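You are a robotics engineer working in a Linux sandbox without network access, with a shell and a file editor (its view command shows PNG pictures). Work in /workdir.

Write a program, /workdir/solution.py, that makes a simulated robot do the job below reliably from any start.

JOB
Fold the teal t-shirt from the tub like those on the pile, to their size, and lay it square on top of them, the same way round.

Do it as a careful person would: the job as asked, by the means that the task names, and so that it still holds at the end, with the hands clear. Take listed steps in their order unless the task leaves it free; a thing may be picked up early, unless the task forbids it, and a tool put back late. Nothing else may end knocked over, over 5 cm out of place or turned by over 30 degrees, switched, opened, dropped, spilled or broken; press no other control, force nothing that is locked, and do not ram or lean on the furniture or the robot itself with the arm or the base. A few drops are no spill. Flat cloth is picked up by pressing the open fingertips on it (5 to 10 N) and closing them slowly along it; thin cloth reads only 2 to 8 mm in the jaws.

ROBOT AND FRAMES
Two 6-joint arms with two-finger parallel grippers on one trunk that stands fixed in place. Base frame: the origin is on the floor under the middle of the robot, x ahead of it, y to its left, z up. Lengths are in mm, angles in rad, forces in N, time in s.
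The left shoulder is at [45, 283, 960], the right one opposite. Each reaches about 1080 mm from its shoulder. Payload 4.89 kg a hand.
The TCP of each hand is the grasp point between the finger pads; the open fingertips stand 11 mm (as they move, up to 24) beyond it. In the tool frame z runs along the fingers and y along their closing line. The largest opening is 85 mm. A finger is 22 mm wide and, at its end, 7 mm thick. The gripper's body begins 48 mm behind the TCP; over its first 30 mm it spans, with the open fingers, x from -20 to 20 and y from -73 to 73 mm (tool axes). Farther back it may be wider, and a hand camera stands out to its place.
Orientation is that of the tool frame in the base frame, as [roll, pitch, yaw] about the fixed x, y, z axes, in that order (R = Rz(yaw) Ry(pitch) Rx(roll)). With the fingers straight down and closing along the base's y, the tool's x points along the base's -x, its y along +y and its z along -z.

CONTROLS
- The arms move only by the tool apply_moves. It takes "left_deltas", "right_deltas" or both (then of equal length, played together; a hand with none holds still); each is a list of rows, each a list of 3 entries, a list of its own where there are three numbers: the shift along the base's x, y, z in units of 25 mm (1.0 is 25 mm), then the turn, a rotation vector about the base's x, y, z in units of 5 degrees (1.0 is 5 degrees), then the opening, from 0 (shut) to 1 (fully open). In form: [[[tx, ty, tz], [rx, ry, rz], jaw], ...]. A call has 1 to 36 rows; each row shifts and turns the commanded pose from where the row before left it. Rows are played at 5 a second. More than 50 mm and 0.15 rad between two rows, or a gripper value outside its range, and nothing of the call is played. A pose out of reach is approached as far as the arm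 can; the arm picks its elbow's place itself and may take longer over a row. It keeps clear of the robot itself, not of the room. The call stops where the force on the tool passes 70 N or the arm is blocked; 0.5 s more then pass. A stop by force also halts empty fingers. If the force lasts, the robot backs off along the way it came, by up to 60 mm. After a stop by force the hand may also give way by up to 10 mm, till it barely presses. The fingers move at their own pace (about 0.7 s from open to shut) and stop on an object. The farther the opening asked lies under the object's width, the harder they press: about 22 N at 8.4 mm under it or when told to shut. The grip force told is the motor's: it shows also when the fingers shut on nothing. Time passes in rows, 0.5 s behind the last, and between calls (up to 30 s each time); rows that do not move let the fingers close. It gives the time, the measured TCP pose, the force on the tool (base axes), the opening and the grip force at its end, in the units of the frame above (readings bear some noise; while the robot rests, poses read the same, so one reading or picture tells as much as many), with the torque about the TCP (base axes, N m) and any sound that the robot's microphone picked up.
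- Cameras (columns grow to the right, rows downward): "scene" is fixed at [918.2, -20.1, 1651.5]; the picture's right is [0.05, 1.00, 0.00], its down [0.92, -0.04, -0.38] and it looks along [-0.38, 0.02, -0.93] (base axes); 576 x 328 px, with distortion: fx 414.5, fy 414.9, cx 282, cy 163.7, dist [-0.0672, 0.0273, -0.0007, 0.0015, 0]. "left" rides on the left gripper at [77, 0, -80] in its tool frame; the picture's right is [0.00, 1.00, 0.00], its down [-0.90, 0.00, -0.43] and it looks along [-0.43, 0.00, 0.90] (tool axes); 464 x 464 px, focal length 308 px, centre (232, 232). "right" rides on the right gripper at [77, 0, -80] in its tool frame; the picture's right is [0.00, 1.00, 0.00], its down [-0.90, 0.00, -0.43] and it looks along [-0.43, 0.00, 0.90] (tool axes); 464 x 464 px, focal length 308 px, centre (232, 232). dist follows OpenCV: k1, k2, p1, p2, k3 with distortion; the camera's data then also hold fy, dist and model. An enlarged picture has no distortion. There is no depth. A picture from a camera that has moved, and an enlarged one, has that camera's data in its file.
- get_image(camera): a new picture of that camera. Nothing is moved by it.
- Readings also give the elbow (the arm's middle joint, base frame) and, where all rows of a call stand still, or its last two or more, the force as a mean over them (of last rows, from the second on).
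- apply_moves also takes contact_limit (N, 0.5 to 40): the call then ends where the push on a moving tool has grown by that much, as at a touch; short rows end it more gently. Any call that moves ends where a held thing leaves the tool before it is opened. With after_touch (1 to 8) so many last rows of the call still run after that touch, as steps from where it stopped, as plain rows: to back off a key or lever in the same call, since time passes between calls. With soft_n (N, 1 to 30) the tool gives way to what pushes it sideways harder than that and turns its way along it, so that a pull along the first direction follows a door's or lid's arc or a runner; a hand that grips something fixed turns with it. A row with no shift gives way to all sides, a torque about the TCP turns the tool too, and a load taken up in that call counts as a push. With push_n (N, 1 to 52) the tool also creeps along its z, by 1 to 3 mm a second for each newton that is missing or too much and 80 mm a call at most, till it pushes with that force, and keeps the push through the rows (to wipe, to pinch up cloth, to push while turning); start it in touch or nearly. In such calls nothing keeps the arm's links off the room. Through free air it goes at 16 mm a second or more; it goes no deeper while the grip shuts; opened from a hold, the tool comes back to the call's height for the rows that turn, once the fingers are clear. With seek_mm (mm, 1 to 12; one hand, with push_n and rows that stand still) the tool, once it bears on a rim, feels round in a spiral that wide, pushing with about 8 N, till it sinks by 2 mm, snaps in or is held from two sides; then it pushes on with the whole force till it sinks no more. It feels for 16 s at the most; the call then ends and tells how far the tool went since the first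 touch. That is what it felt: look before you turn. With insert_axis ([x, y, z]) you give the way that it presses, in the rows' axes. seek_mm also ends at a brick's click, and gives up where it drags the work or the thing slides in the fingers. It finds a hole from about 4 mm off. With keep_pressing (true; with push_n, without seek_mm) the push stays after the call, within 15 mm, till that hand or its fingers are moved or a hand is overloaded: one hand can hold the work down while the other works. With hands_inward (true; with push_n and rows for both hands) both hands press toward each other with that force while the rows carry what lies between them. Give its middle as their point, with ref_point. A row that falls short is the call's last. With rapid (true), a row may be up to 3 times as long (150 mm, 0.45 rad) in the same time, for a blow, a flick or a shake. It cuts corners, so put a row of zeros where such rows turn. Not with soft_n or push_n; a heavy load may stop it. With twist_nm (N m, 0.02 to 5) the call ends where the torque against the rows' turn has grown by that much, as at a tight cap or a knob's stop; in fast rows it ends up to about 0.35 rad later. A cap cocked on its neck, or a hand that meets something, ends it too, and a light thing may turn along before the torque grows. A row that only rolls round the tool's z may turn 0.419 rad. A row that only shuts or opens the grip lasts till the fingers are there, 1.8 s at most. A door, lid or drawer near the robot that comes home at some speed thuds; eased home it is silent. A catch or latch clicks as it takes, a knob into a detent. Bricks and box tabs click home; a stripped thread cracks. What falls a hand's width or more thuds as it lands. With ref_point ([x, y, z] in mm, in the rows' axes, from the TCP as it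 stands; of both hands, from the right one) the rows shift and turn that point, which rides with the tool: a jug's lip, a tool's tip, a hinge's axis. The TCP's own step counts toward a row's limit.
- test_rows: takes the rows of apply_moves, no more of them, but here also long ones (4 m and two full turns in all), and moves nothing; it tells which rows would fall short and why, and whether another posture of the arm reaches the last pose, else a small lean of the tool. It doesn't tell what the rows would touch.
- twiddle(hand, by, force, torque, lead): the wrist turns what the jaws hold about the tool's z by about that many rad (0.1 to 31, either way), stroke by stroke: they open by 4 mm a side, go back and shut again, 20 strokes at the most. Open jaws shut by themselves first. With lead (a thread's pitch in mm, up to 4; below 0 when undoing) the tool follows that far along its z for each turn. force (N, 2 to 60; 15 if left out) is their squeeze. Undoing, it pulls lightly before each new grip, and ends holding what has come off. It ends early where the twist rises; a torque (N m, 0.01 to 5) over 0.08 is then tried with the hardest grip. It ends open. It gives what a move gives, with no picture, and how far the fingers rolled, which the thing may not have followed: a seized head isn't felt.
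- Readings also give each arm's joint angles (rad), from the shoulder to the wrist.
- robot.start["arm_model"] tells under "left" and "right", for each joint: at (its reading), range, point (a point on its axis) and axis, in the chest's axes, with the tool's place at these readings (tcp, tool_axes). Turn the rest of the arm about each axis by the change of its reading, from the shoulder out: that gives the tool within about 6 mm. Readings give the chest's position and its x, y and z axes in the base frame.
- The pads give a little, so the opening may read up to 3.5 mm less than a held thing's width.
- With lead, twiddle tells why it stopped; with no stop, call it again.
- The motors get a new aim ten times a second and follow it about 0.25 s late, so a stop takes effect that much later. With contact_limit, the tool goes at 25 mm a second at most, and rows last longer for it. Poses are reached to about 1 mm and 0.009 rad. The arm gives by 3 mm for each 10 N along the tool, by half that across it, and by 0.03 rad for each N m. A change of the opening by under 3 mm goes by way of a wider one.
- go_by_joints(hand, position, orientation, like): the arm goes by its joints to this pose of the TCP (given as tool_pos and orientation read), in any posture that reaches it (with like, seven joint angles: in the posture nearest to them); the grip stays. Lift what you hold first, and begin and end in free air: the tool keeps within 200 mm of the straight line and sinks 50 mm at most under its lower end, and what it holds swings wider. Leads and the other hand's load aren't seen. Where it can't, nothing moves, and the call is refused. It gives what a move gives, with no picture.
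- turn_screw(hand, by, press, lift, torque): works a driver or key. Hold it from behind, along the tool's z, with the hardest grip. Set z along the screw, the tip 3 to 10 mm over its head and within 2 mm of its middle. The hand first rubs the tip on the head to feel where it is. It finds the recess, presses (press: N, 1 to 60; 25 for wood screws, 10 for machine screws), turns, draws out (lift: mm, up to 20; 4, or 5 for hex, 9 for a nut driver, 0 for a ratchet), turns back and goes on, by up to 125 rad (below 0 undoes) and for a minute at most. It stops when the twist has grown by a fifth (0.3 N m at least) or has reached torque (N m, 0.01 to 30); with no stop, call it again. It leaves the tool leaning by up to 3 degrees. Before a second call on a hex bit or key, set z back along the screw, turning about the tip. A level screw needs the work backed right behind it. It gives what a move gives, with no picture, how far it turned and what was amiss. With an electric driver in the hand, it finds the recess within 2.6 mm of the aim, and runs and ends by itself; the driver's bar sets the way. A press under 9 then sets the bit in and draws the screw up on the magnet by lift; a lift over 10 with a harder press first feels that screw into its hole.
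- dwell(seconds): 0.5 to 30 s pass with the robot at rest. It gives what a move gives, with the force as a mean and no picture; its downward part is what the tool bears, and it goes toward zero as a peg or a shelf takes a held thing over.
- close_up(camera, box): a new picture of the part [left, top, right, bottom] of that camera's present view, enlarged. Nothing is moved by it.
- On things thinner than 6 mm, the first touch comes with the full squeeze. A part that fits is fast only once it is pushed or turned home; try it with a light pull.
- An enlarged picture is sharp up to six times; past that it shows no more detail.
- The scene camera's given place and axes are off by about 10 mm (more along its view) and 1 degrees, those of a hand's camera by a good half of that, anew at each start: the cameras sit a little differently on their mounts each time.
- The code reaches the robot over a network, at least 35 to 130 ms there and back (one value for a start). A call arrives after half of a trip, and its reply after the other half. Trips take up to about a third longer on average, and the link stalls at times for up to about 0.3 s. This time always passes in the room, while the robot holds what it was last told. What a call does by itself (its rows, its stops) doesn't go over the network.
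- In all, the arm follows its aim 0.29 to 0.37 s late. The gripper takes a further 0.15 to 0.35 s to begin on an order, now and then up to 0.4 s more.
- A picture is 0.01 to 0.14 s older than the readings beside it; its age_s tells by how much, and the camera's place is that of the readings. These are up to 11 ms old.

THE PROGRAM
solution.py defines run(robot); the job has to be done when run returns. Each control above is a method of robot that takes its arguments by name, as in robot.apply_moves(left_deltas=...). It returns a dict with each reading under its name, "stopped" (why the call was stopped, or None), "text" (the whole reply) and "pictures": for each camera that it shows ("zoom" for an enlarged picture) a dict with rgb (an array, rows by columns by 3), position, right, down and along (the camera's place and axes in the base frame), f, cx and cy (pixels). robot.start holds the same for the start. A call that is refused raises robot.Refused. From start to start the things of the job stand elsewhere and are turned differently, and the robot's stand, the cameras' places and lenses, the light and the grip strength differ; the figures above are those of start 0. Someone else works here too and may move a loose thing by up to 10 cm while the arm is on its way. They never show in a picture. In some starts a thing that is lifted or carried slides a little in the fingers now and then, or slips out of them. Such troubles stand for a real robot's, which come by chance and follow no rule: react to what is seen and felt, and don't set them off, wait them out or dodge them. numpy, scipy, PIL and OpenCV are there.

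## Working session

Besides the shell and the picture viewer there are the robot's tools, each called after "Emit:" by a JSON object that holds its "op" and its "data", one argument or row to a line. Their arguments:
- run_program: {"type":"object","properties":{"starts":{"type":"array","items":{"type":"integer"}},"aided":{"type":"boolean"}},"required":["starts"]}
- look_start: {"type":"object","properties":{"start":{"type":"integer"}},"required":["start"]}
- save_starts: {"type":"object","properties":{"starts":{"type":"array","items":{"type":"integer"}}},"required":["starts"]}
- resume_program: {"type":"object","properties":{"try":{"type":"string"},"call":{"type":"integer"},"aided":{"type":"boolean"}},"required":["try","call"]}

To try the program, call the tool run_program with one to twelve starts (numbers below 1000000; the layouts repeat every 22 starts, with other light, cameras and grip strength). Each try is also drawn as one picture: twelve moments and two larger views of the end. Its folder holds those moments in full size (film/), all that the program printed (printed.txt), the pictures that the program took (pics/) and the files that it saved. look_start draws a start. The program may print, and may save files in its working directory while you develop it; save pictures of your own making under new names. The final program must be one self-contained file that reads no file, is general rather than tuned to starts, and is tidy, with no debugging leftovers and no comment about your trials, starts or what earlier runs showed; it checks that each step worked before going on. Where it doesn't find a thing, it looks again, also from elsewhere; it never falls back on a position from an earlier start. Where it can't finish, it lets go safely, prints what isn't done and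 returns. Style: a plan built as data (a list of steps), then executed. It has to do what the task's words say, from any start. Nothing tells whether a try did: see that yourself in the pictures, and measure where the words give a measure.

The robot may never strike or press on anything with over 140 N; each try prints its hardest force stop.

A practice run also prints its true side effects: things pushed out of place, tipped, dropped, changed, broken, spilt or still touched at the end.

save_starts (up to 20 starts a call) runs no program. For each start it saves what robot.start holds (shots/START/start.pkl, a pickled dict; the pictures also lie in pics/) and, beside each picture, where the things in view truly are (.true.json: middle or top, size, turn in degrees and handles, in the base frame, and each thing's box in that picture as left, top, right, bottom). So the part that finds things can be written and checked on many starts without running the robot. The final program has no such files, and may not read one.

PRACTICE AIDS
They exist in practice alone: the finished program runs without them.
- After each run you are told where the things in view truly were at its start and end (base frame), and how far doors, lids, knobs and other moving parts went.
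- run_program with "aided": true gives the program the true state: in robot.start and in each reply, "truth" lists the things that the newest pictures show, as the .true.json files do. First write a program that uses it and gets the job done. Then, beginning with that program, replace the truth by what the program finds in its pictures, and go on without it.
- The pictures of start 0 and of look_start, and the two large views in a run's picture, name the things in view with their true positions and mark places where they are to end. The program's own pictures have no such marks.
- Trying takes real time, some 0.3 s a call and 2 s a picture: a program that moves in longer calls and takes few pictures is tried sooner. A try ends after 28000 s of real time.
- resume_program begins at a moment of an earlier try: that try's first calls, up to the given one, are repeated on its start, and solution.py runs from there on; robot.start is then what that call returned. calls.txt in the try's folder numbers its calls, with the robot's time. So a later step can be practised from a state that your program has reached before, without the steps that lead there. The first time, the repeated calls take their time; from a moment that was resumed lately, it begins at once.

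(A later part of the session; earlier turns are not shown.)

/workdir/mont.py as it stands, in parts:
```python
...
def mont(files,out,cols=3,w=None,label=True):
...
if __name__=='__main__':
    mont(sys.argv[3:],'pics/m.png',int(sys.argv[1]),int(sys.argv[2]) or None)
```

```bash
cd /workdir; for k in 0 1 3 5 7 8 9 12 13 19 20 21; do echo "=== $k"; grep -v '^#' runs/021_start$k/log.txt | awk '/VARIANT/{print} /STAGE lay the shirt flat/{f=1} f' | grep -v -E '^PILE|STAGE (take|put the tub|bring)' | cut -c1-150; done > /tmp/o.txt; head -c 29000 /tmp/o.txt
```

```text
=== 0
VARIANT 90 0
STAGE lay the shirt flat t 122.5
BODY fill 0.82 [554,466] way -87.0 532x321 A 121 blunt [5, 104] stray [3, 12] slv [-54, 54] print 1423
STAGE side False False True
BODY fill 1.01 [350,222] way -3.0 375x349 A 138 blunt [9, 3] stray [0, 1] slv [92, 91] print 0
STAGE side True True False
BODY fill 0.97 [577,-29] way 87.0 462x327 A 160 blunt [25, 8] stray [1, 2] slv [117, 82] print 0
STAGE fold the far side in t 179.2
FLAT 15:-156/150 60:-160/152 120:-159/163 180:-163/171 240:-165/227 300:-225/275 360:-252/220 410:-150/144
BODY fill 0.75 [544,-33] way 89.7 456x244 A 116 blunt [28, 35] stray [1, 3] slv [105, 6] print 0
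PROFILE -1 15:-62/150 60:-72/152 120:-81/163 180:-81/169 240:-81/177 300:-81/259 360:-84/222 410:-86/144
STAGE fold the near side in t 195.7
FLAT 15:-63/149 60:-73/151 120:-83/161 180:-83/167 240:-82/176 300:-82/258 360:-86/220 410:-88/142
BODY fill 0.48 [596,-49] way 89.7 472x156 A 71 blunt [45, 18] stray [3, 2] slv [2, 3] print 0
PROFILE 1 15:-79/47 60:-83/61 120:-89/65 180:-89/69 240:-88/72 300:-88/70 360:-90/68 410:-92/66
BOX [596,184] way 90.2 458x156 out 12 extent [480. 165.]
STAGE fold the shirt in half t 216.2
BOX [588,207] way 92.8 224x168 out 12 extent [237. 176.]
PACKET -100:-83/89 -70:-85/88 -35:-87/86 0:-84/86 35:-80/81 70:-82/77 100:-79/75
BOX [473,825] way 2.0 228x202 out 5 extent [232. 209.]
BOX [432,469] way -15.9 226x201 out 5 extent [232. 209.]
STAGE lay the shirt on the pile t 266.0
BOX [588,207] way 92.6 224x168 out 12 extent [237. 176.]
PACKET -100:-84/89 -70:-85/87 -35:-87/86 0:-84/84 35:-80/81 70:-81/77 100:-78/76
BOX [431,463] way -23.4 234x183 out 16 extent [252. 210.]
TOP local [ 1. -5.] turn -7.6 red 1736 print 1496 [('red', [433.0, 468.0, 771.0], -104.0, [215.0, 244.0, 21.0]), ('yel', [441.0, 462.0, 750.0], -107.0
TOPPROFILE -100:-97/73 -70:-91/75 -35:-95/81 0:-102/94 35:-101/103 70:-74/96 100:-70/92
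BOX [428,459] way -22.5 234x208 out 21 extent [253. 236.]
TOP local [ -1. -10.] turn -6.6 red 480 print 1451 [('red', [432.0, 468.0, 771.0], -104.0, [215.0, 244.0, 21.0]), ('yel', [441.0, 462.0, 750.0], -107.
TOPPROFILE -100:-95/77 -70:-100/84 -35:-102/94 0:-106/107 35:-111/117 70:-107/125 100:-101/103
STAGE put the pile back t 317.2
BOX [466,834] way 0.2 234x216 out 14 extent [252. 238.]
TOP local [-7. 10.] turn -1.7 red 676 print 1326 [('red', [466.0, 830.0, 771.0], -85.0, [215.0, 244.0, 21.0]), ('yel', [481.0, 832.0, 750.0], -86.0, [
TOPPROFILE -100:-83/91 -70:-90/96 -35:-100/102 0:-112/110 35:-114/114 70:-110/118 100:-106/104
BOX [903,497] way 90.1 238x170 out 2 extent [238. 172.]
PRINT The shirt lies folded on the pile.
=== 1
VARIANT 90 1
STAGE lay the shirt flat t 126.0
BODY fill 1.00 [349,178] way -3.0 369x348 A 133 blunt [6, 7] stray [1, 2] slv [92, 101] print 6
STAGE side True True False
BODY fill 1.00 [599,-82] way 96.0 453x344 A 162 blunt [7, 22] stray [2, 2] slv [89, 74] print 0
STAGE fold the far side in t 157.5
FLAT 15:-163/163 60:-170/167 120:-172/172 180:-176/174 240:-177/174 300:-202/264 360:-238/218 410:-194/138
BODY fill 0.79 [548,-88] way 93.8 456x245 A 116 blunt [12, 30] stray [2, 3] slv [98, 11] print 1
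PROFILE -1 15:-50/158 60:-65/162 120:-75/167 180:-81/169 240:-85/171 300:-83/260 360:-91/218 410:-90/142
STAGE fold the near side in t 175.6
FLAT 15:-45/163 60:-60/166 120:-70/172 180:-76/174 240:-80/176 300:-78/264 360:-86/223 410:-85/147
BODY fill 0.54 [608,-90] way 93.8 463x176 A 76 blunt [43, 20] stray [2, 2] slv [1, -12] print 0
PROFILE 1 15:-99/49 60:-97/60 120:-96/74 180:-90/84 240:-90/84 300:-90/78 360:-94/80 410:-89/81
BOX [591,134] way 95.7 448x168 out 13 extent [471. 185.]
STAGE fold the shirt in half t 198.0
BOX [583,190] way 101.3 225x180 out 16 extent [244. 195.]
PACKET -100:-87/101 -70:-89/93 -35:-93/89 0:-92/91 35:-89/91 70:-92/90 100:-77/92
BOX [491,838] way 26.7 229x203 out 6 extent [233. 211.]
BOX [445,446] way -25.5 226x202 out 6 extent [232. 210.]
STAGE lay the shirt on the pile t 251.2
BOX [583,191] way 101.4 226x180 out 16 extent [246. 196.]
PACKET -100:-86/101 -70:-89/93 -35:-92/90 0:-91/91 35:-91/91 70:-93/90 100:-77/92
BOX [447,436] way -28.9 242x191 out 18 extent [260. 213.]
TOP local [ 6. -8.] turn -3.4 red 644 print 1586 [('red', [444.0, 445.0, 771.0], -114.0, [215.0, 244.0, 21.0]), ('yel', [452.0, 445.0, 750.0], -116.0,
TOPPROFILE -100:-98/88 -70:-97/91 -35:-94/97 0:-94/109 35:-96/113 70:-98/91 100:-97/79
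STAGE put the pile back t 273.9
BOX [467,855] way 24.1 237x192 out 16 extent [256. 212.]
TOP local [-13.  26.] turn -2.6 red 3780 print 1599 [('red', [470.0, 833.0, 771.0], -61.0, [215.0, 244.0, 21.0]), ('yel', [478.0, 836.0, 750.0], -63.0
TOPPROFILE -100:-100/87 -70:-98/90 -35:-95/97 0:-95/111 35:-96/112 70:-98/91 100:-100/82
BOX [903,445] way 92.1 237x168 out 4 extent [242. 175.]
PRINT The shirt lies folded on the pile.
=== 3
VARIANT 90 2
STAGE lay the shirt flat t 122.6
BODY fill 0.81 [413,170] way -12.0 337x373 A 110 blunt [82, 7] stray [22, 28] slv [74, 105] print 1166
STAGE side False False True
BODY fill 1.00 [379,132] way -6.0 352x343 A 127 blunt [10, 9] stray [1, 2] slv [93, 91] print 23
STAGE side True True False
BODY fill 1.00 [606,-119] way 96.0 458x347 A 163 blunt [11, 20] stray [2, 1] slv [86, 63] print 0
STAGE fold the far side in t 174.8
FLAT 15:-163/162 60:-175/166 120:-180/168 180:-184/168 240:-187/168 300:-216/219 360:-229/251 410:-153/174
BODY fill 0.80 [559,-133] way 97.0 473x245 A 117 blunt [10, 16] stray [2, 1] slv [74, 23] print 0
PROFILE -1 15:-65/163 60:-72/166 120:-77/167 180:-83/165 240:-84/162 300:-85/205 360:-91/240 410:-99/176
STAGE fold the near side in t 194.1
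FLAT 15:-63/165 60:-70/167 120:-76/169 180:-81/167 240:-82/164 300:-83/206 360:-89/242 410:-97/177
BODY fill 0.55 [600,-132] way 97.0 474x169 A 76 blunt [34, 14] stray [3, 1] slv [-8, 13] print 0
PROFILE 1 15:-71/64 60:-77/81 120:-80/88 180:-81/89 240:-80/89 300:-78/86 360:-85/84 410:-91/83
BOX [573,97] way 92.4 447x170 out 14 extent [472. 189.]
STAGE fold the shirt in half t 216.2
BOX [580,148] way 96.0 226x184 out 18 extent [246. 191.]
PACKET -100:-91/84 -70:-92/89 -35:-92/90 0:-94/92 35:-93/94 70:-94/95 100:-82/93
BOX [463,769] way 18.7 229x203 out 6 extent [236. 211.]
BOX [444,414] way -14.7 228x203 out 5 extent [234. 211.]
STAGE lay the shirt on the pile t 269.4
BOX [581,149] way 96.2 226x183 out 19 extent [246. 190.]
PACKET -100:-90/86 -70:-91/89 -35:-93/90 0:-93/93 35:-92/93 70:-94/94 100:-81/93
BOX [450,411] way -20.2 237x199 out 21 extent [261. 225.]
TOP local [ 6. -1.] turn -5.4 red 0 print 1630 [('red', [445.0, 415.0, 771.0], -103.0, [215.0, 244.0, 21.0]), ('yel', [453.0, 408.0, 750.0], -106.0, [
TOPPROFILE -100:-97/78 -70:-97/83 -35:-97/95 0:-99/106 35:-103/114 70:-104/121 100:-102/81
BOX [442,407] way -19.1 239x204 out 16 extent [254. 223.]
TOP local [-0. -7.] turn -4.4 red 0 print 1579 [('red', [444.0, 415.0, 771.0], -103.0, [215.0, 244.0, 21.0]), ('yel', [453.0, 408.0, 750.0], -106.0, [
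TOPPROFILE -100:-97/79 -70:-99/90 -35:-102/98 0:-102/106 35:-104/114 70:-104/117 100:-103/100
STAGE put the pile back t 316.5
BOX [444,787] way 16.9 239x205 out 16 extent [259. 228.]
TOP local [-12.  22.] turn -1.8 red 1856 print 1434 [('red', [447.0, 770.0, 771.0], -68.0, [215.0, 244.0, 21.0]), ('yel', [457.0, 774.0, 750.0], -70.0
TOPPROFILE -100:-97/78 -70:-100/88 -35:-102/96 0:-103/106 35:-105/115 70:-106/112 100:-109/102
BOX [857,395] way 92.5 239x172 out 4 extent [244. 180.]
PRINT The shirt lies folded on the pile.
=== 5
VARIANT 0 0
STAGE lay the shirt flat t 123.1
BODY fill 1.00 [390,403] way -6.0 347x347 A 127 blunt [14, 15] stray [1, 1] slv [87, 109] print 32
STAGE side True True False
BODY fill 0.98 [614,131] way 96.0 455x345 A 165 blunt [47, 30] stray [6, 3] slv [94, 88] print 0
STAGE fold the far side in t 155.0
FLAT 15:-146/143 60:-162/163 120:-171/178 180:-173/179 240:-175/179 300:-236/241 360:-237/261 410:-155/178
BODY fill 0.77 [570,122] way 97.9 462x248 A 117 blunt [40, 13] stray [6, 4] slv [80, 20] print 0
PROFILE -1 15:-59/145 60:-51/165 120:-68/179 180:-75/177 240:-78/175 300:-81/231 360:-87/257 410:-90/180
STAGE fold the near side in t 172.0
FLAT 15:-58/146 60:-50/166 120:-67/180 180:-75/178 240:-77/176 300:-80/231 360:-86/258 410:-89/181
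BODY fill 0.52 [616,122] way 97.9 468x164 A 73 blunt [21, 7] stray [9, 7] slv [-14, 19] print 0
PROFILE 1 15:-72/89 60:-59/92 120:-71/85 180:-76/87 240:-79/85 300:-82/81 360:-88/79 410:-89/78
BOX [590,347] way 94.8 454x161 out 13 extent [474. 172.]
STAGE fold the shirt in half t 195.6
BOX [614,230] way 96.6 224x195 out 20 extent [248. 204.]
PACKET -100:-88/90 -70:-91/96 -35:-91/99 0:-97/100 35:-99/99 70:-101/87 100:-102/61
BOX [509,956] way -12.2 229x204 out 4 extent [235. 211.]
BOX [424,491] way -16.3 227x202 out 6 extent [233. 210.]
STAGE lay the shirt on the pile t 254.0
BOX [614,230] way 96.4 225x194 out 19 extent [249. 205.]
PACKET -100:-88/92 -70:-92/97 -35:-93/99 0:-97/99 35:-100/99 70:-103/87 100:-103/62
BOX [426,492] way -3.6 235x194 out 33 extent [274. 235.]
TOP local [1. 2.] turn 12.7 red 916 print 1352 [('red', [425.0, 490.0, 771.0], -105.0, [215.0, 244.0, 21.0]), ('yel', [434.0, 483.0, 750.0], -106.0, [
TOPPROFILE -100:-80/96 -70:-96/104 -35:-112/98 0:-130/97 35:-118/99 70:-85/101 100:-86/89
BOX [447,504] way 0.6 231x217 out 29 extent [279. 254.]
TOP local [18. 19.] turn 16.9 red 1796 print 1115 [('red', [425.0, 490.0, 771.0], -104.0, [215.0, 244.0, 21.0]), ('yel', [434.0, 483.0, 750.0], -106.0
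TOPPROFILE -100:-107/111 -70:-129/115 -35:-137/115 0:-128/114 35:-88/114 70:-90/110 100:-65/103
STAGE put the pile back t 304.9
BOX [481,707] way -0.6 236x231 out 21 extent [269. 260.]
TOP local [ 8. 66.] turn 14.3 red 3308 print 1026 [('red', [464.0, 698.0, 771.0], -99.0, [215.0, 244.0, 21.0]), ('yel', [473.0, 686.0, 750.0], -101.0,
TOPPROFILE -100:-87/123 -70:-119/87 -35:-134/124 0:-126/122 35:-78/119 70:-53/115 100:-47/109
PRINT Could not put the pile back: the pile is not back in its place
STAGE put the pile back t 328.3
BOX [480,709] way -0.8 235x236 out 23 extent [269. 256.]
TOP local [-1.  2.] turn -0.1 red 3008 print 1026 [('red', [464.0, 699.0, 771.0], -99.0, [215.0, 244.0, 21.0]), ('yel', [473.0, 687.0, 750.0], -101.0,
TOPPROFILE -100:-90/122 -70:-119/113 -35:-131/125 0:-126/124 35:-80/120 70:-57/119 100:-51/113
PRINT Could not put the pile back: the pile is not back in its place
BOX [900,645] way 90.5 239x172 out 3 extent [243. 173.]
PRINT Not done: put the pile back
=== 7
VARIANT 0 1
STAGE lay the shirt flat t 121.0
BODY fill 1.00 [436,474] way -3.0 372x350 A 137 blunt [8, 17] stray [1, 3] slv [98, 100] print 0
STAGE side True True False
BODY fill 0.99 [716,236] way 102.0 450x350 A 160 blunt [7, 42] stray [3, 4] slv [79, 90] print 0
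STAGE fold the far side in t 148.9
FLAT 15:-154/155 60:-169/162 120:-182/167 180:-187/167 240:-189/164 300:-217/235 360:-251/229 410:-154/138
BODY fill 0.76 [659,215] way 98.9 463x237 A 113 blunt [16, 26] stray [2, 5] slv [89, 5] print 1
PROFILE -1 15:-55/153 60:-61/158 120:-74/162 180:-80/163 240:-83/160 300:-84/227 360:-84/232 410:-83/148
STAGE fold the near side in t 171.3
FLAT 15:-50/157 60:-57/163 120:-70/167 180:-76/168 240:-78/165 300:-79/232 360:-79/237 410:-79/152
BODY fill 0.55 [704,219] way 98.9 467x170 A 76 blunt [34, 18] stray [3, 3] slv [-1, -8] print 0
PROFILE 1 15:-80/66 60:-79/75 120:-82/87 180:-81/91 240:-80/94 300:-79/91 360:-81/89 410:-79/90
BOX [667,444] way 98.3 452x169 out 13 extent [476. 179.]
STAGE fold the shirt in half t 192.2
BOX [704,321] way 98.9 213x183 out 10 extent [225. 189.]
PACKET -100:-83/93 -70:-93/95 -35:-93/94 0:-92/93 35:-93/87 70:-93/80 100:-91/71
BOX [518,1123] way 8.3 226x202 out 5 extent [233. 209.]
BOX [486,478] way -17.2 225x200 out 6 extent [232. 208.]
STAGE lay the shirt on the pile t 258.0
BOX [704,320] way 98.0 213x184 out 10 extent [225. 190.]
PACKET -100:-84/91 -70:-95/94 -35:-94/94 0:-92/93 35:-92/88 70:-92/81 100:-91/73
BOX [493,493] way -15.1 224x212 out 14 extent [242. 229.]
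TOP local [ 3. 16.] turn 2.0 red 576 print 1186 [('red', [486.0, 478.0, 771.0], -105.0, [215.0, 244.0, 21.0]), ('yel', [496.0, 471.0, 750.0], -107.0, 
TOPPROFILE -100:-106/79 -70:-109/91 -35:-108/98 0:-106/107 35:-107/117 70:-103/119 100:-78/108
BOX [491,480] way -13.9 218x228 out 17 extent [242. 251.]
TOP local [4. 4.] turn 3.3 red 0 print 1052 [('red', [486.0, 478.0, 771.0], -105.0, [215.0, 244.0, 21.0]), ('yel', [496.0, 471.0, 750.0], -107.0, [215
TOPPROFILE -100:-107/83 -70:-110/94 -35:-113/105 0:-115/116 35:-118/125 70:-120/130 100:-116/117
STAGE put the pile back t 298.4
PRINT Could not put the pile back: the controller broke the call off; the robot may have moved
STAGE put the pile back t 335.1
BOX [513,1163] way 10.8 228x200 out 12 extent [242. 218.]
TOP local [ 0. 40.] turn 2.5 red 6528 print 1064 [('red', [514.0, 1127.0, 771.0], -79.0, [215.0, 244.0, 21.0]), ('yel', [525.0, 1134.0, 750.0], -79.0,
TOPPROFILE -100:-93/90 -70:-94/95 -35:-96/99 0:-100/101 35:-106/106 70:-104/111 100:-103/81
PRINT Could not put the pile back: the pile is not back in its place
BOX [984,745] way -90.4 238x178 out 2 extent [241. 181.]
PRINT Not done: put the pile back
=== 8
VARIANT 0 2
STAGE lay the shirt flat t 121.0
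BODY fill 1.00 [373,461] way -3.0 370x350 A 135 blunt [8, 12] stray [1, 2] slv [99, 94] print 0
STAGE side True True False
BODY fill 0.97 [616,209] way 93.0 468x331 A 165 blunt [48, 19] stray [10, 2] slv [98, 91] print 0
STAGE side False True False
BODY fill 0.97 [622,201] way 96.0 455x350 A 166 blunt [46, 20] stray [2, 3] slv [105, 73] print 0
STAGE fold the far side in t 187.3
FLAT 15:-174/153 60:-182/166 120:-183/172 180:-180/174 240:-180/235 300:-239/270 360:-224/200 410:-77/100
BODY fill 0.65 [575,177] way 97.4 470x230 A 113 blunt [58, 39] stray [17, 2] slv [97, 21] print 0
PROFILE -1 15:-47/151 60:-59/160 120:-71/164 180:-76/166 240:-79/228 300:-84/260 360:-88/187 410:-87/88
STAGE fold the near side in t 206.6
FLAT 15:-39/158 60:-51/167 120:-63/172 180:-69/174 240:-72/236 300:-76/267 360:-80/195 410:-80/96
BODY fill 0.45 [637,170] way 97.4 481x139 A 66 blunt [29, 10] stray [4, 3] slv [14, 0] print 0
PROFILE 1 15:-69/60 60:-73/60 120:-76/66 180:-75/71 240:-74/75 300:-74/76 360:-76/76 410:-70/77
BOX [603,403] way 99.0 462x144 out 12 extent [483. 156.]
PRINT Could not fold the near side in: the near side did not fold straight
STAGE shake the shirt out t 233.8
TIME LIMIT
=== 9
VARIANT 90 0
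STAGE lay the shirt flat t 113.9
BODY fill 0.76 [644,239] way 48.0 401x360 A 77 blunt [20, 21] stray [125, 1] slv [-27, -143] print 84
STAGE side False False False
BODY fill 0.97 [550,450] way -27.0 373x330 A 108 blunt [21, 6] stray [2, 3] slv [86, 2] print 0
STAGE side True True False
BODY fill 0.99 [684,109] way 93.0 453x310 A 152 blunt [17, 21] stray [2, 2] slv [113, 61] print 0
STAGE fold the far side in t 173.8
FLAT 15:-147/139 60:-154/148 120:-161/150 180:-173/153 240:-185/157 300:-218/229 360:-232/234 410:-122/153
PRINT Could not fold the far side in: stopped in row 5 (right hand): the force on the tool passed its limit at 70 N (the readings are from after the s
STAGE shake the shirt out t 196.2
TIME LIMIT
=== 12
VARIANT 90 1
STAGE lay the shirt flat t 127.4
BODY fill 0.99 [376,474] way -6.0 367x346 A 136 blunt [8, 16] stray [1, 4] slv [107, 95] print 0
STAGE side True True False
BODY fill 1.01 [650,205] way 99.0 474x346 A 174 blunt [7, 16] stray [1, 2] slv [94, 101] print 0
STAGE fold the far side in t 160.7
FLAT 15:-167/164 60:-176/164 120:-180/169 180:-180/173 240:-182/173 300:-248/226 360:-273/261 410:-190/197
BODY fill 0.76 [598,196] way 99.3 480x237 A 117 blunt [10, 31] stray [1, 1] slv [82, 16] print 0
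PROFILE -1 15:-50/165 60:-58/165 120:-67/167 180:-76/169 240:-77/166 300:-81/210 360:-83/245 410:-83/205
STAGE fold the near side in t 181.5
FLAT 15:-48/167 60:-57/166 120:-65/169 180:-74/171 240:-76/167 300:-80/212 360:-81/246 410:-81/207
BODY fill 0.55 [657,201] way 99.3 483x175 A 77 blunt [28, 10] stray [2, 2] slv [-3, -10] print 0
PROFILE 1 15:-98/58 60:-97/66 120:-89/77 180:-86/81 240:-80/84 300:-82/81 360:-88/77 410:-84/78
BOX [616,433] way 80.5 452x187 out 66 extent [488. 307.]
PRINT Could not fold the near side in: the near side did not fold straight
STAGE shake the shirt out t 209.3
TIME LIMIT
=== 13
VARIANT 90 2
STAGE lay the shirt flat t 121.1
BODY fill 0.90 [601,52] way 33.0 400x359 A 87 blunt [15, 65] stray [1, 35] slv [54, -112] print 70
STAGE side False False False
BODY fill 1.01 [664,12] way 93.0 460x344 A 165 blunt [5, 12] stray [2, 2] slv [89, 114] print 1410
STAGE side True True True
BODY fill 1.00 [694,-56] way 96.0 449x335 A 158 blunt [6, 17] stray [1, 1] slv [102, 66] print 2
STAGE fold the far side in t 182.1
FLAT 15:-162/159 60:-169/159 120:-172/164 180:-176/166 240:-179/170 300:-199/243 360:-231/228 410:-163/144
BODY fill 0.85 [653,-75] way 95.4 469x259 A 124 blunt [8, 18] stray [1, 1] slv [100, -6] print 0
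PROFILE -1 15:-86/168 60:-90/163 120:-94/165 180:-96/166 240:-95/168 300:-95/241 360:-94/226 410:-91/144
STAGE fold the near side in t 198.5
FLAT 15:-87/166 60:-92/162 120:-95/164 180:-97/165 240:-96/167 300:-96/240 360:-95/224 410:-92/143
BODY fill 0.63 [699,-82] way 95.4 480x185 A 85 blunt [16, 6] stray [2, 1] slv [3, -12] print 0
PROFILE 1 15:-99/76 60:-101/80 120:-101/82 180:-101/84 240:-98/85 300:-96/81 360:-96/88 410:-92/87
BOX [674,151] way 96.7 468x182 out 10 extent [485. 186.]
STAGE fold the shirt in half t 223.5
BOX [670,202] way 101.2 229x189 out 11 extent [242. 195.]
PACKET -100:-93/98 -70:-97/97 -35:-96/95 0:-96/95 35:-93/98 70:-90/92 100:-87/87
BOX [581,839] way 14.3 228x204 out 6 extent [233. 212.]
BOX [497,454] way -25.3 226x203 out 5 extent [232. 210.]
STAGE lay the shirt on the pile t 278.4
BOX [670,201] way 101.2 230x189 out 11 extent [243. 195.]
PACKET -100:-95/98 -70:-96/97 -35:-97/95 0:-96/95 35:-92/98 70:-89/93 100:-86/87
BOX [498,452] way -25.5 242x195 out 11 extent [255. 212.]
TOP local [ 2. -1.] turn -0.3 red 0 print 1455 [('red', [499.0, 454.0, 771.0], -113.0, [215.0, 244.0, 21.0]), ('yel', [506.0, 453.0, 750.0], -116.0, [
TOPPROFILE -100:-98/94 -70:-95/94 -35:-96/96 0:-99/99 35:-103/109 70:-101/101 100:-96/95
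STAGE put the pile back t 302.5
BOX [565,864] way 15.7 244x195 out 10 extent [256. 210.]
TOP local [-9. 29.] turn 1.4 red 3840 print 1466 [('red', [568.0, 841.0, 771.0], -73.0, [215.0, 244.0, 21.0]), ('yel', [577.0, 847.0, 750.0], -75.0, [
TOPPROFILE -100:-98/96 -70:-95/95 -35:-97/97 0:-100/101 35:-103/107 70:-100/99 100:-96/92
BOX [985,496] way 89.6 238x176 out 4 extent [244. 177.]
PRINT The shirt lies folded on the pile.
=== 19
VARIANT 0 0
STAGE lay the shirt flat t 121.9
BODY fill 0.80 [550,-170] way 57.0 475x309 A 85 blunt [52, 3] stray [6, 2] slv [7, -115] print 0
STAGE side False False False
BODY fill 1.00 [364,17] way -9.0 373x339 A 128 blunt [8, 15] stray [1, 1] slv [60, 63] print 0
STAGE side True True False
BODY fill 1.00 [596,-228] way 87.0 471x315 A 159 blunt [5, 22] stray [4, 3] slv [118, 40] print 0
STAGE fold the far side in t 178.6
FLAT 15:-158/148 60:-167/148 120:-164/147 180:-169/158 240:-172/165 300:-183/248 360:-206/242 410:-176/167
BODY fill 0.76 [551,-219] way 87.2 468x233 A 118 blunt [4, 23] stray [3, 3] slv [103, 22] print 0
PROFILE -1 15:-64/150 60:-64/152 120:-75/151 180:-85/158 240:-90/161 300:-91/230 360:-94/248 410:-101/167
STAGE fold the near side in t 195.6
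FLAT 15:-69/146 60:-69/148 120:-80/147 180:-89/154 240:-94/157 300:-95/226 360:-98/244 410:-106/162
BODY fill 0.56 [583,-223] way 87.2 470x175 A 81 blunt [10, 25] stray [4, 3] slv [-13, 30] print 0
PROFILE 1 15:-71/86 60:-69/84 120:-81/87 180:-91/90 240:-96/90 300:-99/87 360:-106/86 410:-116/81
BOX [597,8] way 83.2 449x183 out 15 extent [479. 198.]
STAGE fold the shirt in half t 227.0
BOX [618,78] way 83.4 217x203 out 11 extent [231. 212.]
PACKET -100:-97/106 -70:-101/105 -35:-102/105 0:-103/103 35:-103/99 70:-105/99 100:-85/94
BOX [381,684] way -14.8 227x203 out 5 extent [233. 210.]
BOX [426,392] way 14.2 227x203 out 5 extent [233. 210.]
STAGE lay the shirt on the pile t 277.3
BOX [618,77] way 83.2 217x203 out 12 extent [233. 213.]
PACKET -100:-98/107 -70:-101/106 -35:-102/105 0:-103/102 35:-103/101 70:-105/99 100:-85/94
BOX [427,396] way 13.9 228x219 out 14 extent [240. 247.]
TOP local [2. 5.] turn -0.3 red 0 print 1472 [('red', [426.0, 392.0, 771.0], -74.0, [215.0, 244.0, 21.0])] {'name': 'teal t-shirt', 'centre': [423.0, 
TOPPROFILE -100:-113/92 -70:-110/95 -35:-108/106 0:-117/110 35:-123/124 70:-98/116 100:-89/109
STAGE put the pile back t 307.5
BOX [399,714] way -11.6 229x210 out 12 extent [240. 233.]
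TOP local [10. 34.] turn 3.2 red 3140 print 1411 [('red', [393.0, 689.0, 771.0], -100.0, [215.0, 244.0, 21.0])] {'name': 'teal t-shirt', 'centre': [39
TOPPROFILE -100:-102/97 -70:-101/99 -35:-106/103 0:-116/105 35:-112/110 70:-97/116 100:-88/110
PRINT Could not put the pile back: the pile is not back in its place
STAGE put the pile back t 335.6
BOX [389,691] way -14.5 230x206 out 12 extent [241. 223.]
TOP local [5. 3.] turn -0.3 red 2480 print 1413 [('red', [382.0, 670.0, 771.0], -103.0, [215.0, 244.0, 21.0])] {'name': 'teal t-shirt', 'centre': [388
TOPPROFILE -100:-102/99 -70:-99/99 -35:-105/100 0:-113/104 35:-111/105 70:-94/108 100:-86/107
BOX [864,296] way -89.4 238x158 out 2 extent [239. 161.]
PRINT The shirt lies folded on the pile.
=== 20
VARIANT 0 1
STAGE lay the shirt flat t 122.0
BODY fill 1.00 [344,133] way -6.0 366x346 A 135 blunt [10, 10] stray [2, 2] slv [105, 84] print 0
STAGE side True True False
BODY fill 1.00 [606,-123] way 96.0 466x344 A 170 blunt [5, 14] stray [1, 1] slv [92, 103] print 0
STAGE fold the far side in t 152.8
FLAT 15:-166/166 60:-172/166 120:-178/168 180:-182/170 240:-184/170 300:-250/234 360:-268/257 410:-155/173
BODY fill 0.76 [556,-134] way 95.7 478x234 A 116 blunt [11, 27] stray [1, 2] slv [89, 9] print 0
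PROFILE -1 15:-55/160 60:-66/160 120:-72/163 180:-75/164 240:-78/164 300:-80/218 360:-81/253 410:-81/177
STAGE fold the near side in t 172.5
FLAT 15:-50/166 60:-60/165 120:-66/169 180:-70/170 240:-72/169 300:-74/223 360:-76/258 410:-75/183
BODY fill 0.56 [617,-130] way 95.7 481x177 A 76 blunt [27, 9] stray [1, 2] slv [-1, -21] print 0
PROFILE 1 15:-100/59 60:-96/67 120:-90/75 180:-82/83 240:-76/83 300:-78/79 360:-84/77 410:-79/78
BOX [587,100] way 95.1 466x158 out 21 extent [484. 187.]
STAGE fold the shirt in half t 195.2
BOX [586,175] way 97.4 221x177 out 14 extent [237. 186.]
PACKET -100:-84/90 -70:-87/89 -35:-88/86 0:-91/86 35:-89/89 70:-91/92 100:-65/93
BOX [452,740] way 10.4 227x203 out 5 extent [233. 211.]
BOX [433,437] way -15.5 227x203 out 5 extent [232. 210.]
STAGE lay the shirt on the pile t 244.7
BOX [586,175] way 97.4 222x177 out 13 extent [236. 186.]
PACKET -100:-82/90 -70:-86/90 -35:-89/88 0:-91/87 35:-90/89 70:-91/91 100:-66/92
BOX [439,440] way -16.2 234x202 out 18 extent [252. 230.]
TOP local [5. 5.] turn -0.7 red 0 print 1501 [('red', [434.0, 436.0, 771.0], -104.0, [215.0, 244.0, 21.0]), ('yel', [443.0, 431.0, 750.0], -107.0, [21
TOPPROFILE -100:-93/79 -70:-95/86 -35:-101/96 0:-109/106 35:-109/114 70:-100/118 100:-91/104
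STAGE put the pile back t 269.0
BOX [445,767] way 14.0 234x195 out 19 extent [255. 225.]
TOP local [-2. 28.] turn 3.6 red 3840 print 1417 [('red', [444.0, 743.0, 771.0], -76.0, [215.0, 244.0, 21.0]), ('yel', [453.0, 749.0, 750.0], -77.0, [
TOPPROFILE -100:-88/83 -70:-90/17 -35:-99/97 0:-105/105 35:-106/113 70:-95/114 100:-90/90
BOX [900,395] way -87.3 240x172 out 5 extent [245. 181.]
PRINT The shirt lies folded on the pile.
=== 21
VARIANT 0 2
STAGE lay the shirt flat t 114.1
BODY fill 0.93 [592,109] way 27.0 385x360 A 91 blunt [21, 27] stray [2, 39] slv [81, -72] print 134
STAGE side False False False
PRINT Could not lay the shirt flat: the right hand lost the cloth
STAGE shake the shirt out t 146.1
TIME LIMIT
```

```bash
cd /workdir; cat mont.py; ls runs/021_start13/pics | grep png | tr '\n' ' '; cat > zs.py <<'E'
"""zoom pictures side by side: python3 zs.py RUN idx,idx,... starts"""
import sys,glob,cv2,numpy as np
from mont import mont
run=sys.argv[1]; idx=[int(i) for i in sys.argv[2].split(',')]; ims=[]; S=int(__import__('os').environ.get('S',320))
for k in sys.argv[3:]:
    F=sorted(glob.glob(f'runs/{run}_start{k}/pics/*zoom*.png'))
    for i in idx:
        if -len(F)<=i<len(F):
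            im=cv2.resize(cv2.imread(F[i]),(S,S),interpolation=cv2.INTER_AREA); cv2.putText(im,f'{k}/{F[i].split("/")[-1][:3]}',(3,14),0,.5,(0,255,255),1)
        else: im=np.zeros((S,S,3),np.uint8)
        ims.append(im)
mont(ims,'pics/m.png',int(__import__('os').environ.get('C',len(idx))))
E
python3 zs.py 021 0,1,2,4,-1 13 1 3 19
```

```text
import cv2,numpy as np,sys
def mont(files,out,cols=3,w=None,label=True):
    ims=[cv2.imread(f) if isinstance(f,str) else f for f in files]
    H=max(i.shape[0] for i in ims);W=max(i.shape[1] for i in ims)
    res=[]
    for f,i in zip(files,ims):
        c=np.zeros((H,W,3),np.uint8);c[:i.shape[0],:i.shape[1]]=i
        if w: c=cv2.resize(c,(w,int(H*w/W)),interpolation=cv2.INTER_AREA if w<W else cv2.INTER_CUBIC)
        if label and isinstance(f,str): cv2.putText(c,'/'.join(f.split('/')[-3::2])[-30:],(3,12),0,0.4,(0,255,255),1)
        res.append(c)
    while len(res)%cols: res.append(res[0]*0)
    cv2.imwrite(out,np.vstack([np.hstack(res[i:i+cols]) for i in range(0,len(res),cols)]))
if __name__=='__main__':
    mont(sys.argv[3:],'pics/m.png',int(sys.argv[1]),int(sys.argv[2]) or None)
000_left.png 000_right.png 000_scene.png 003_left.png 006_left.png 008_left.png 010_left.png 013_left.png 015_left.png 018_left.png 020_right.png 023_right.png 029_left.png 038_left.png 049_left.png 060_right.png 071_left.png 084_left.png 095_left.png 103_left.png 104_zoom.png 113_left.png 114_zoom.png 123_left.png 124_zoom.png 126_left.png 134_left.png 136_left.png 137_zoom.png 145_left.png 146_zoom.png 154_left.png 155_zoom.png 157_left.png 
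```

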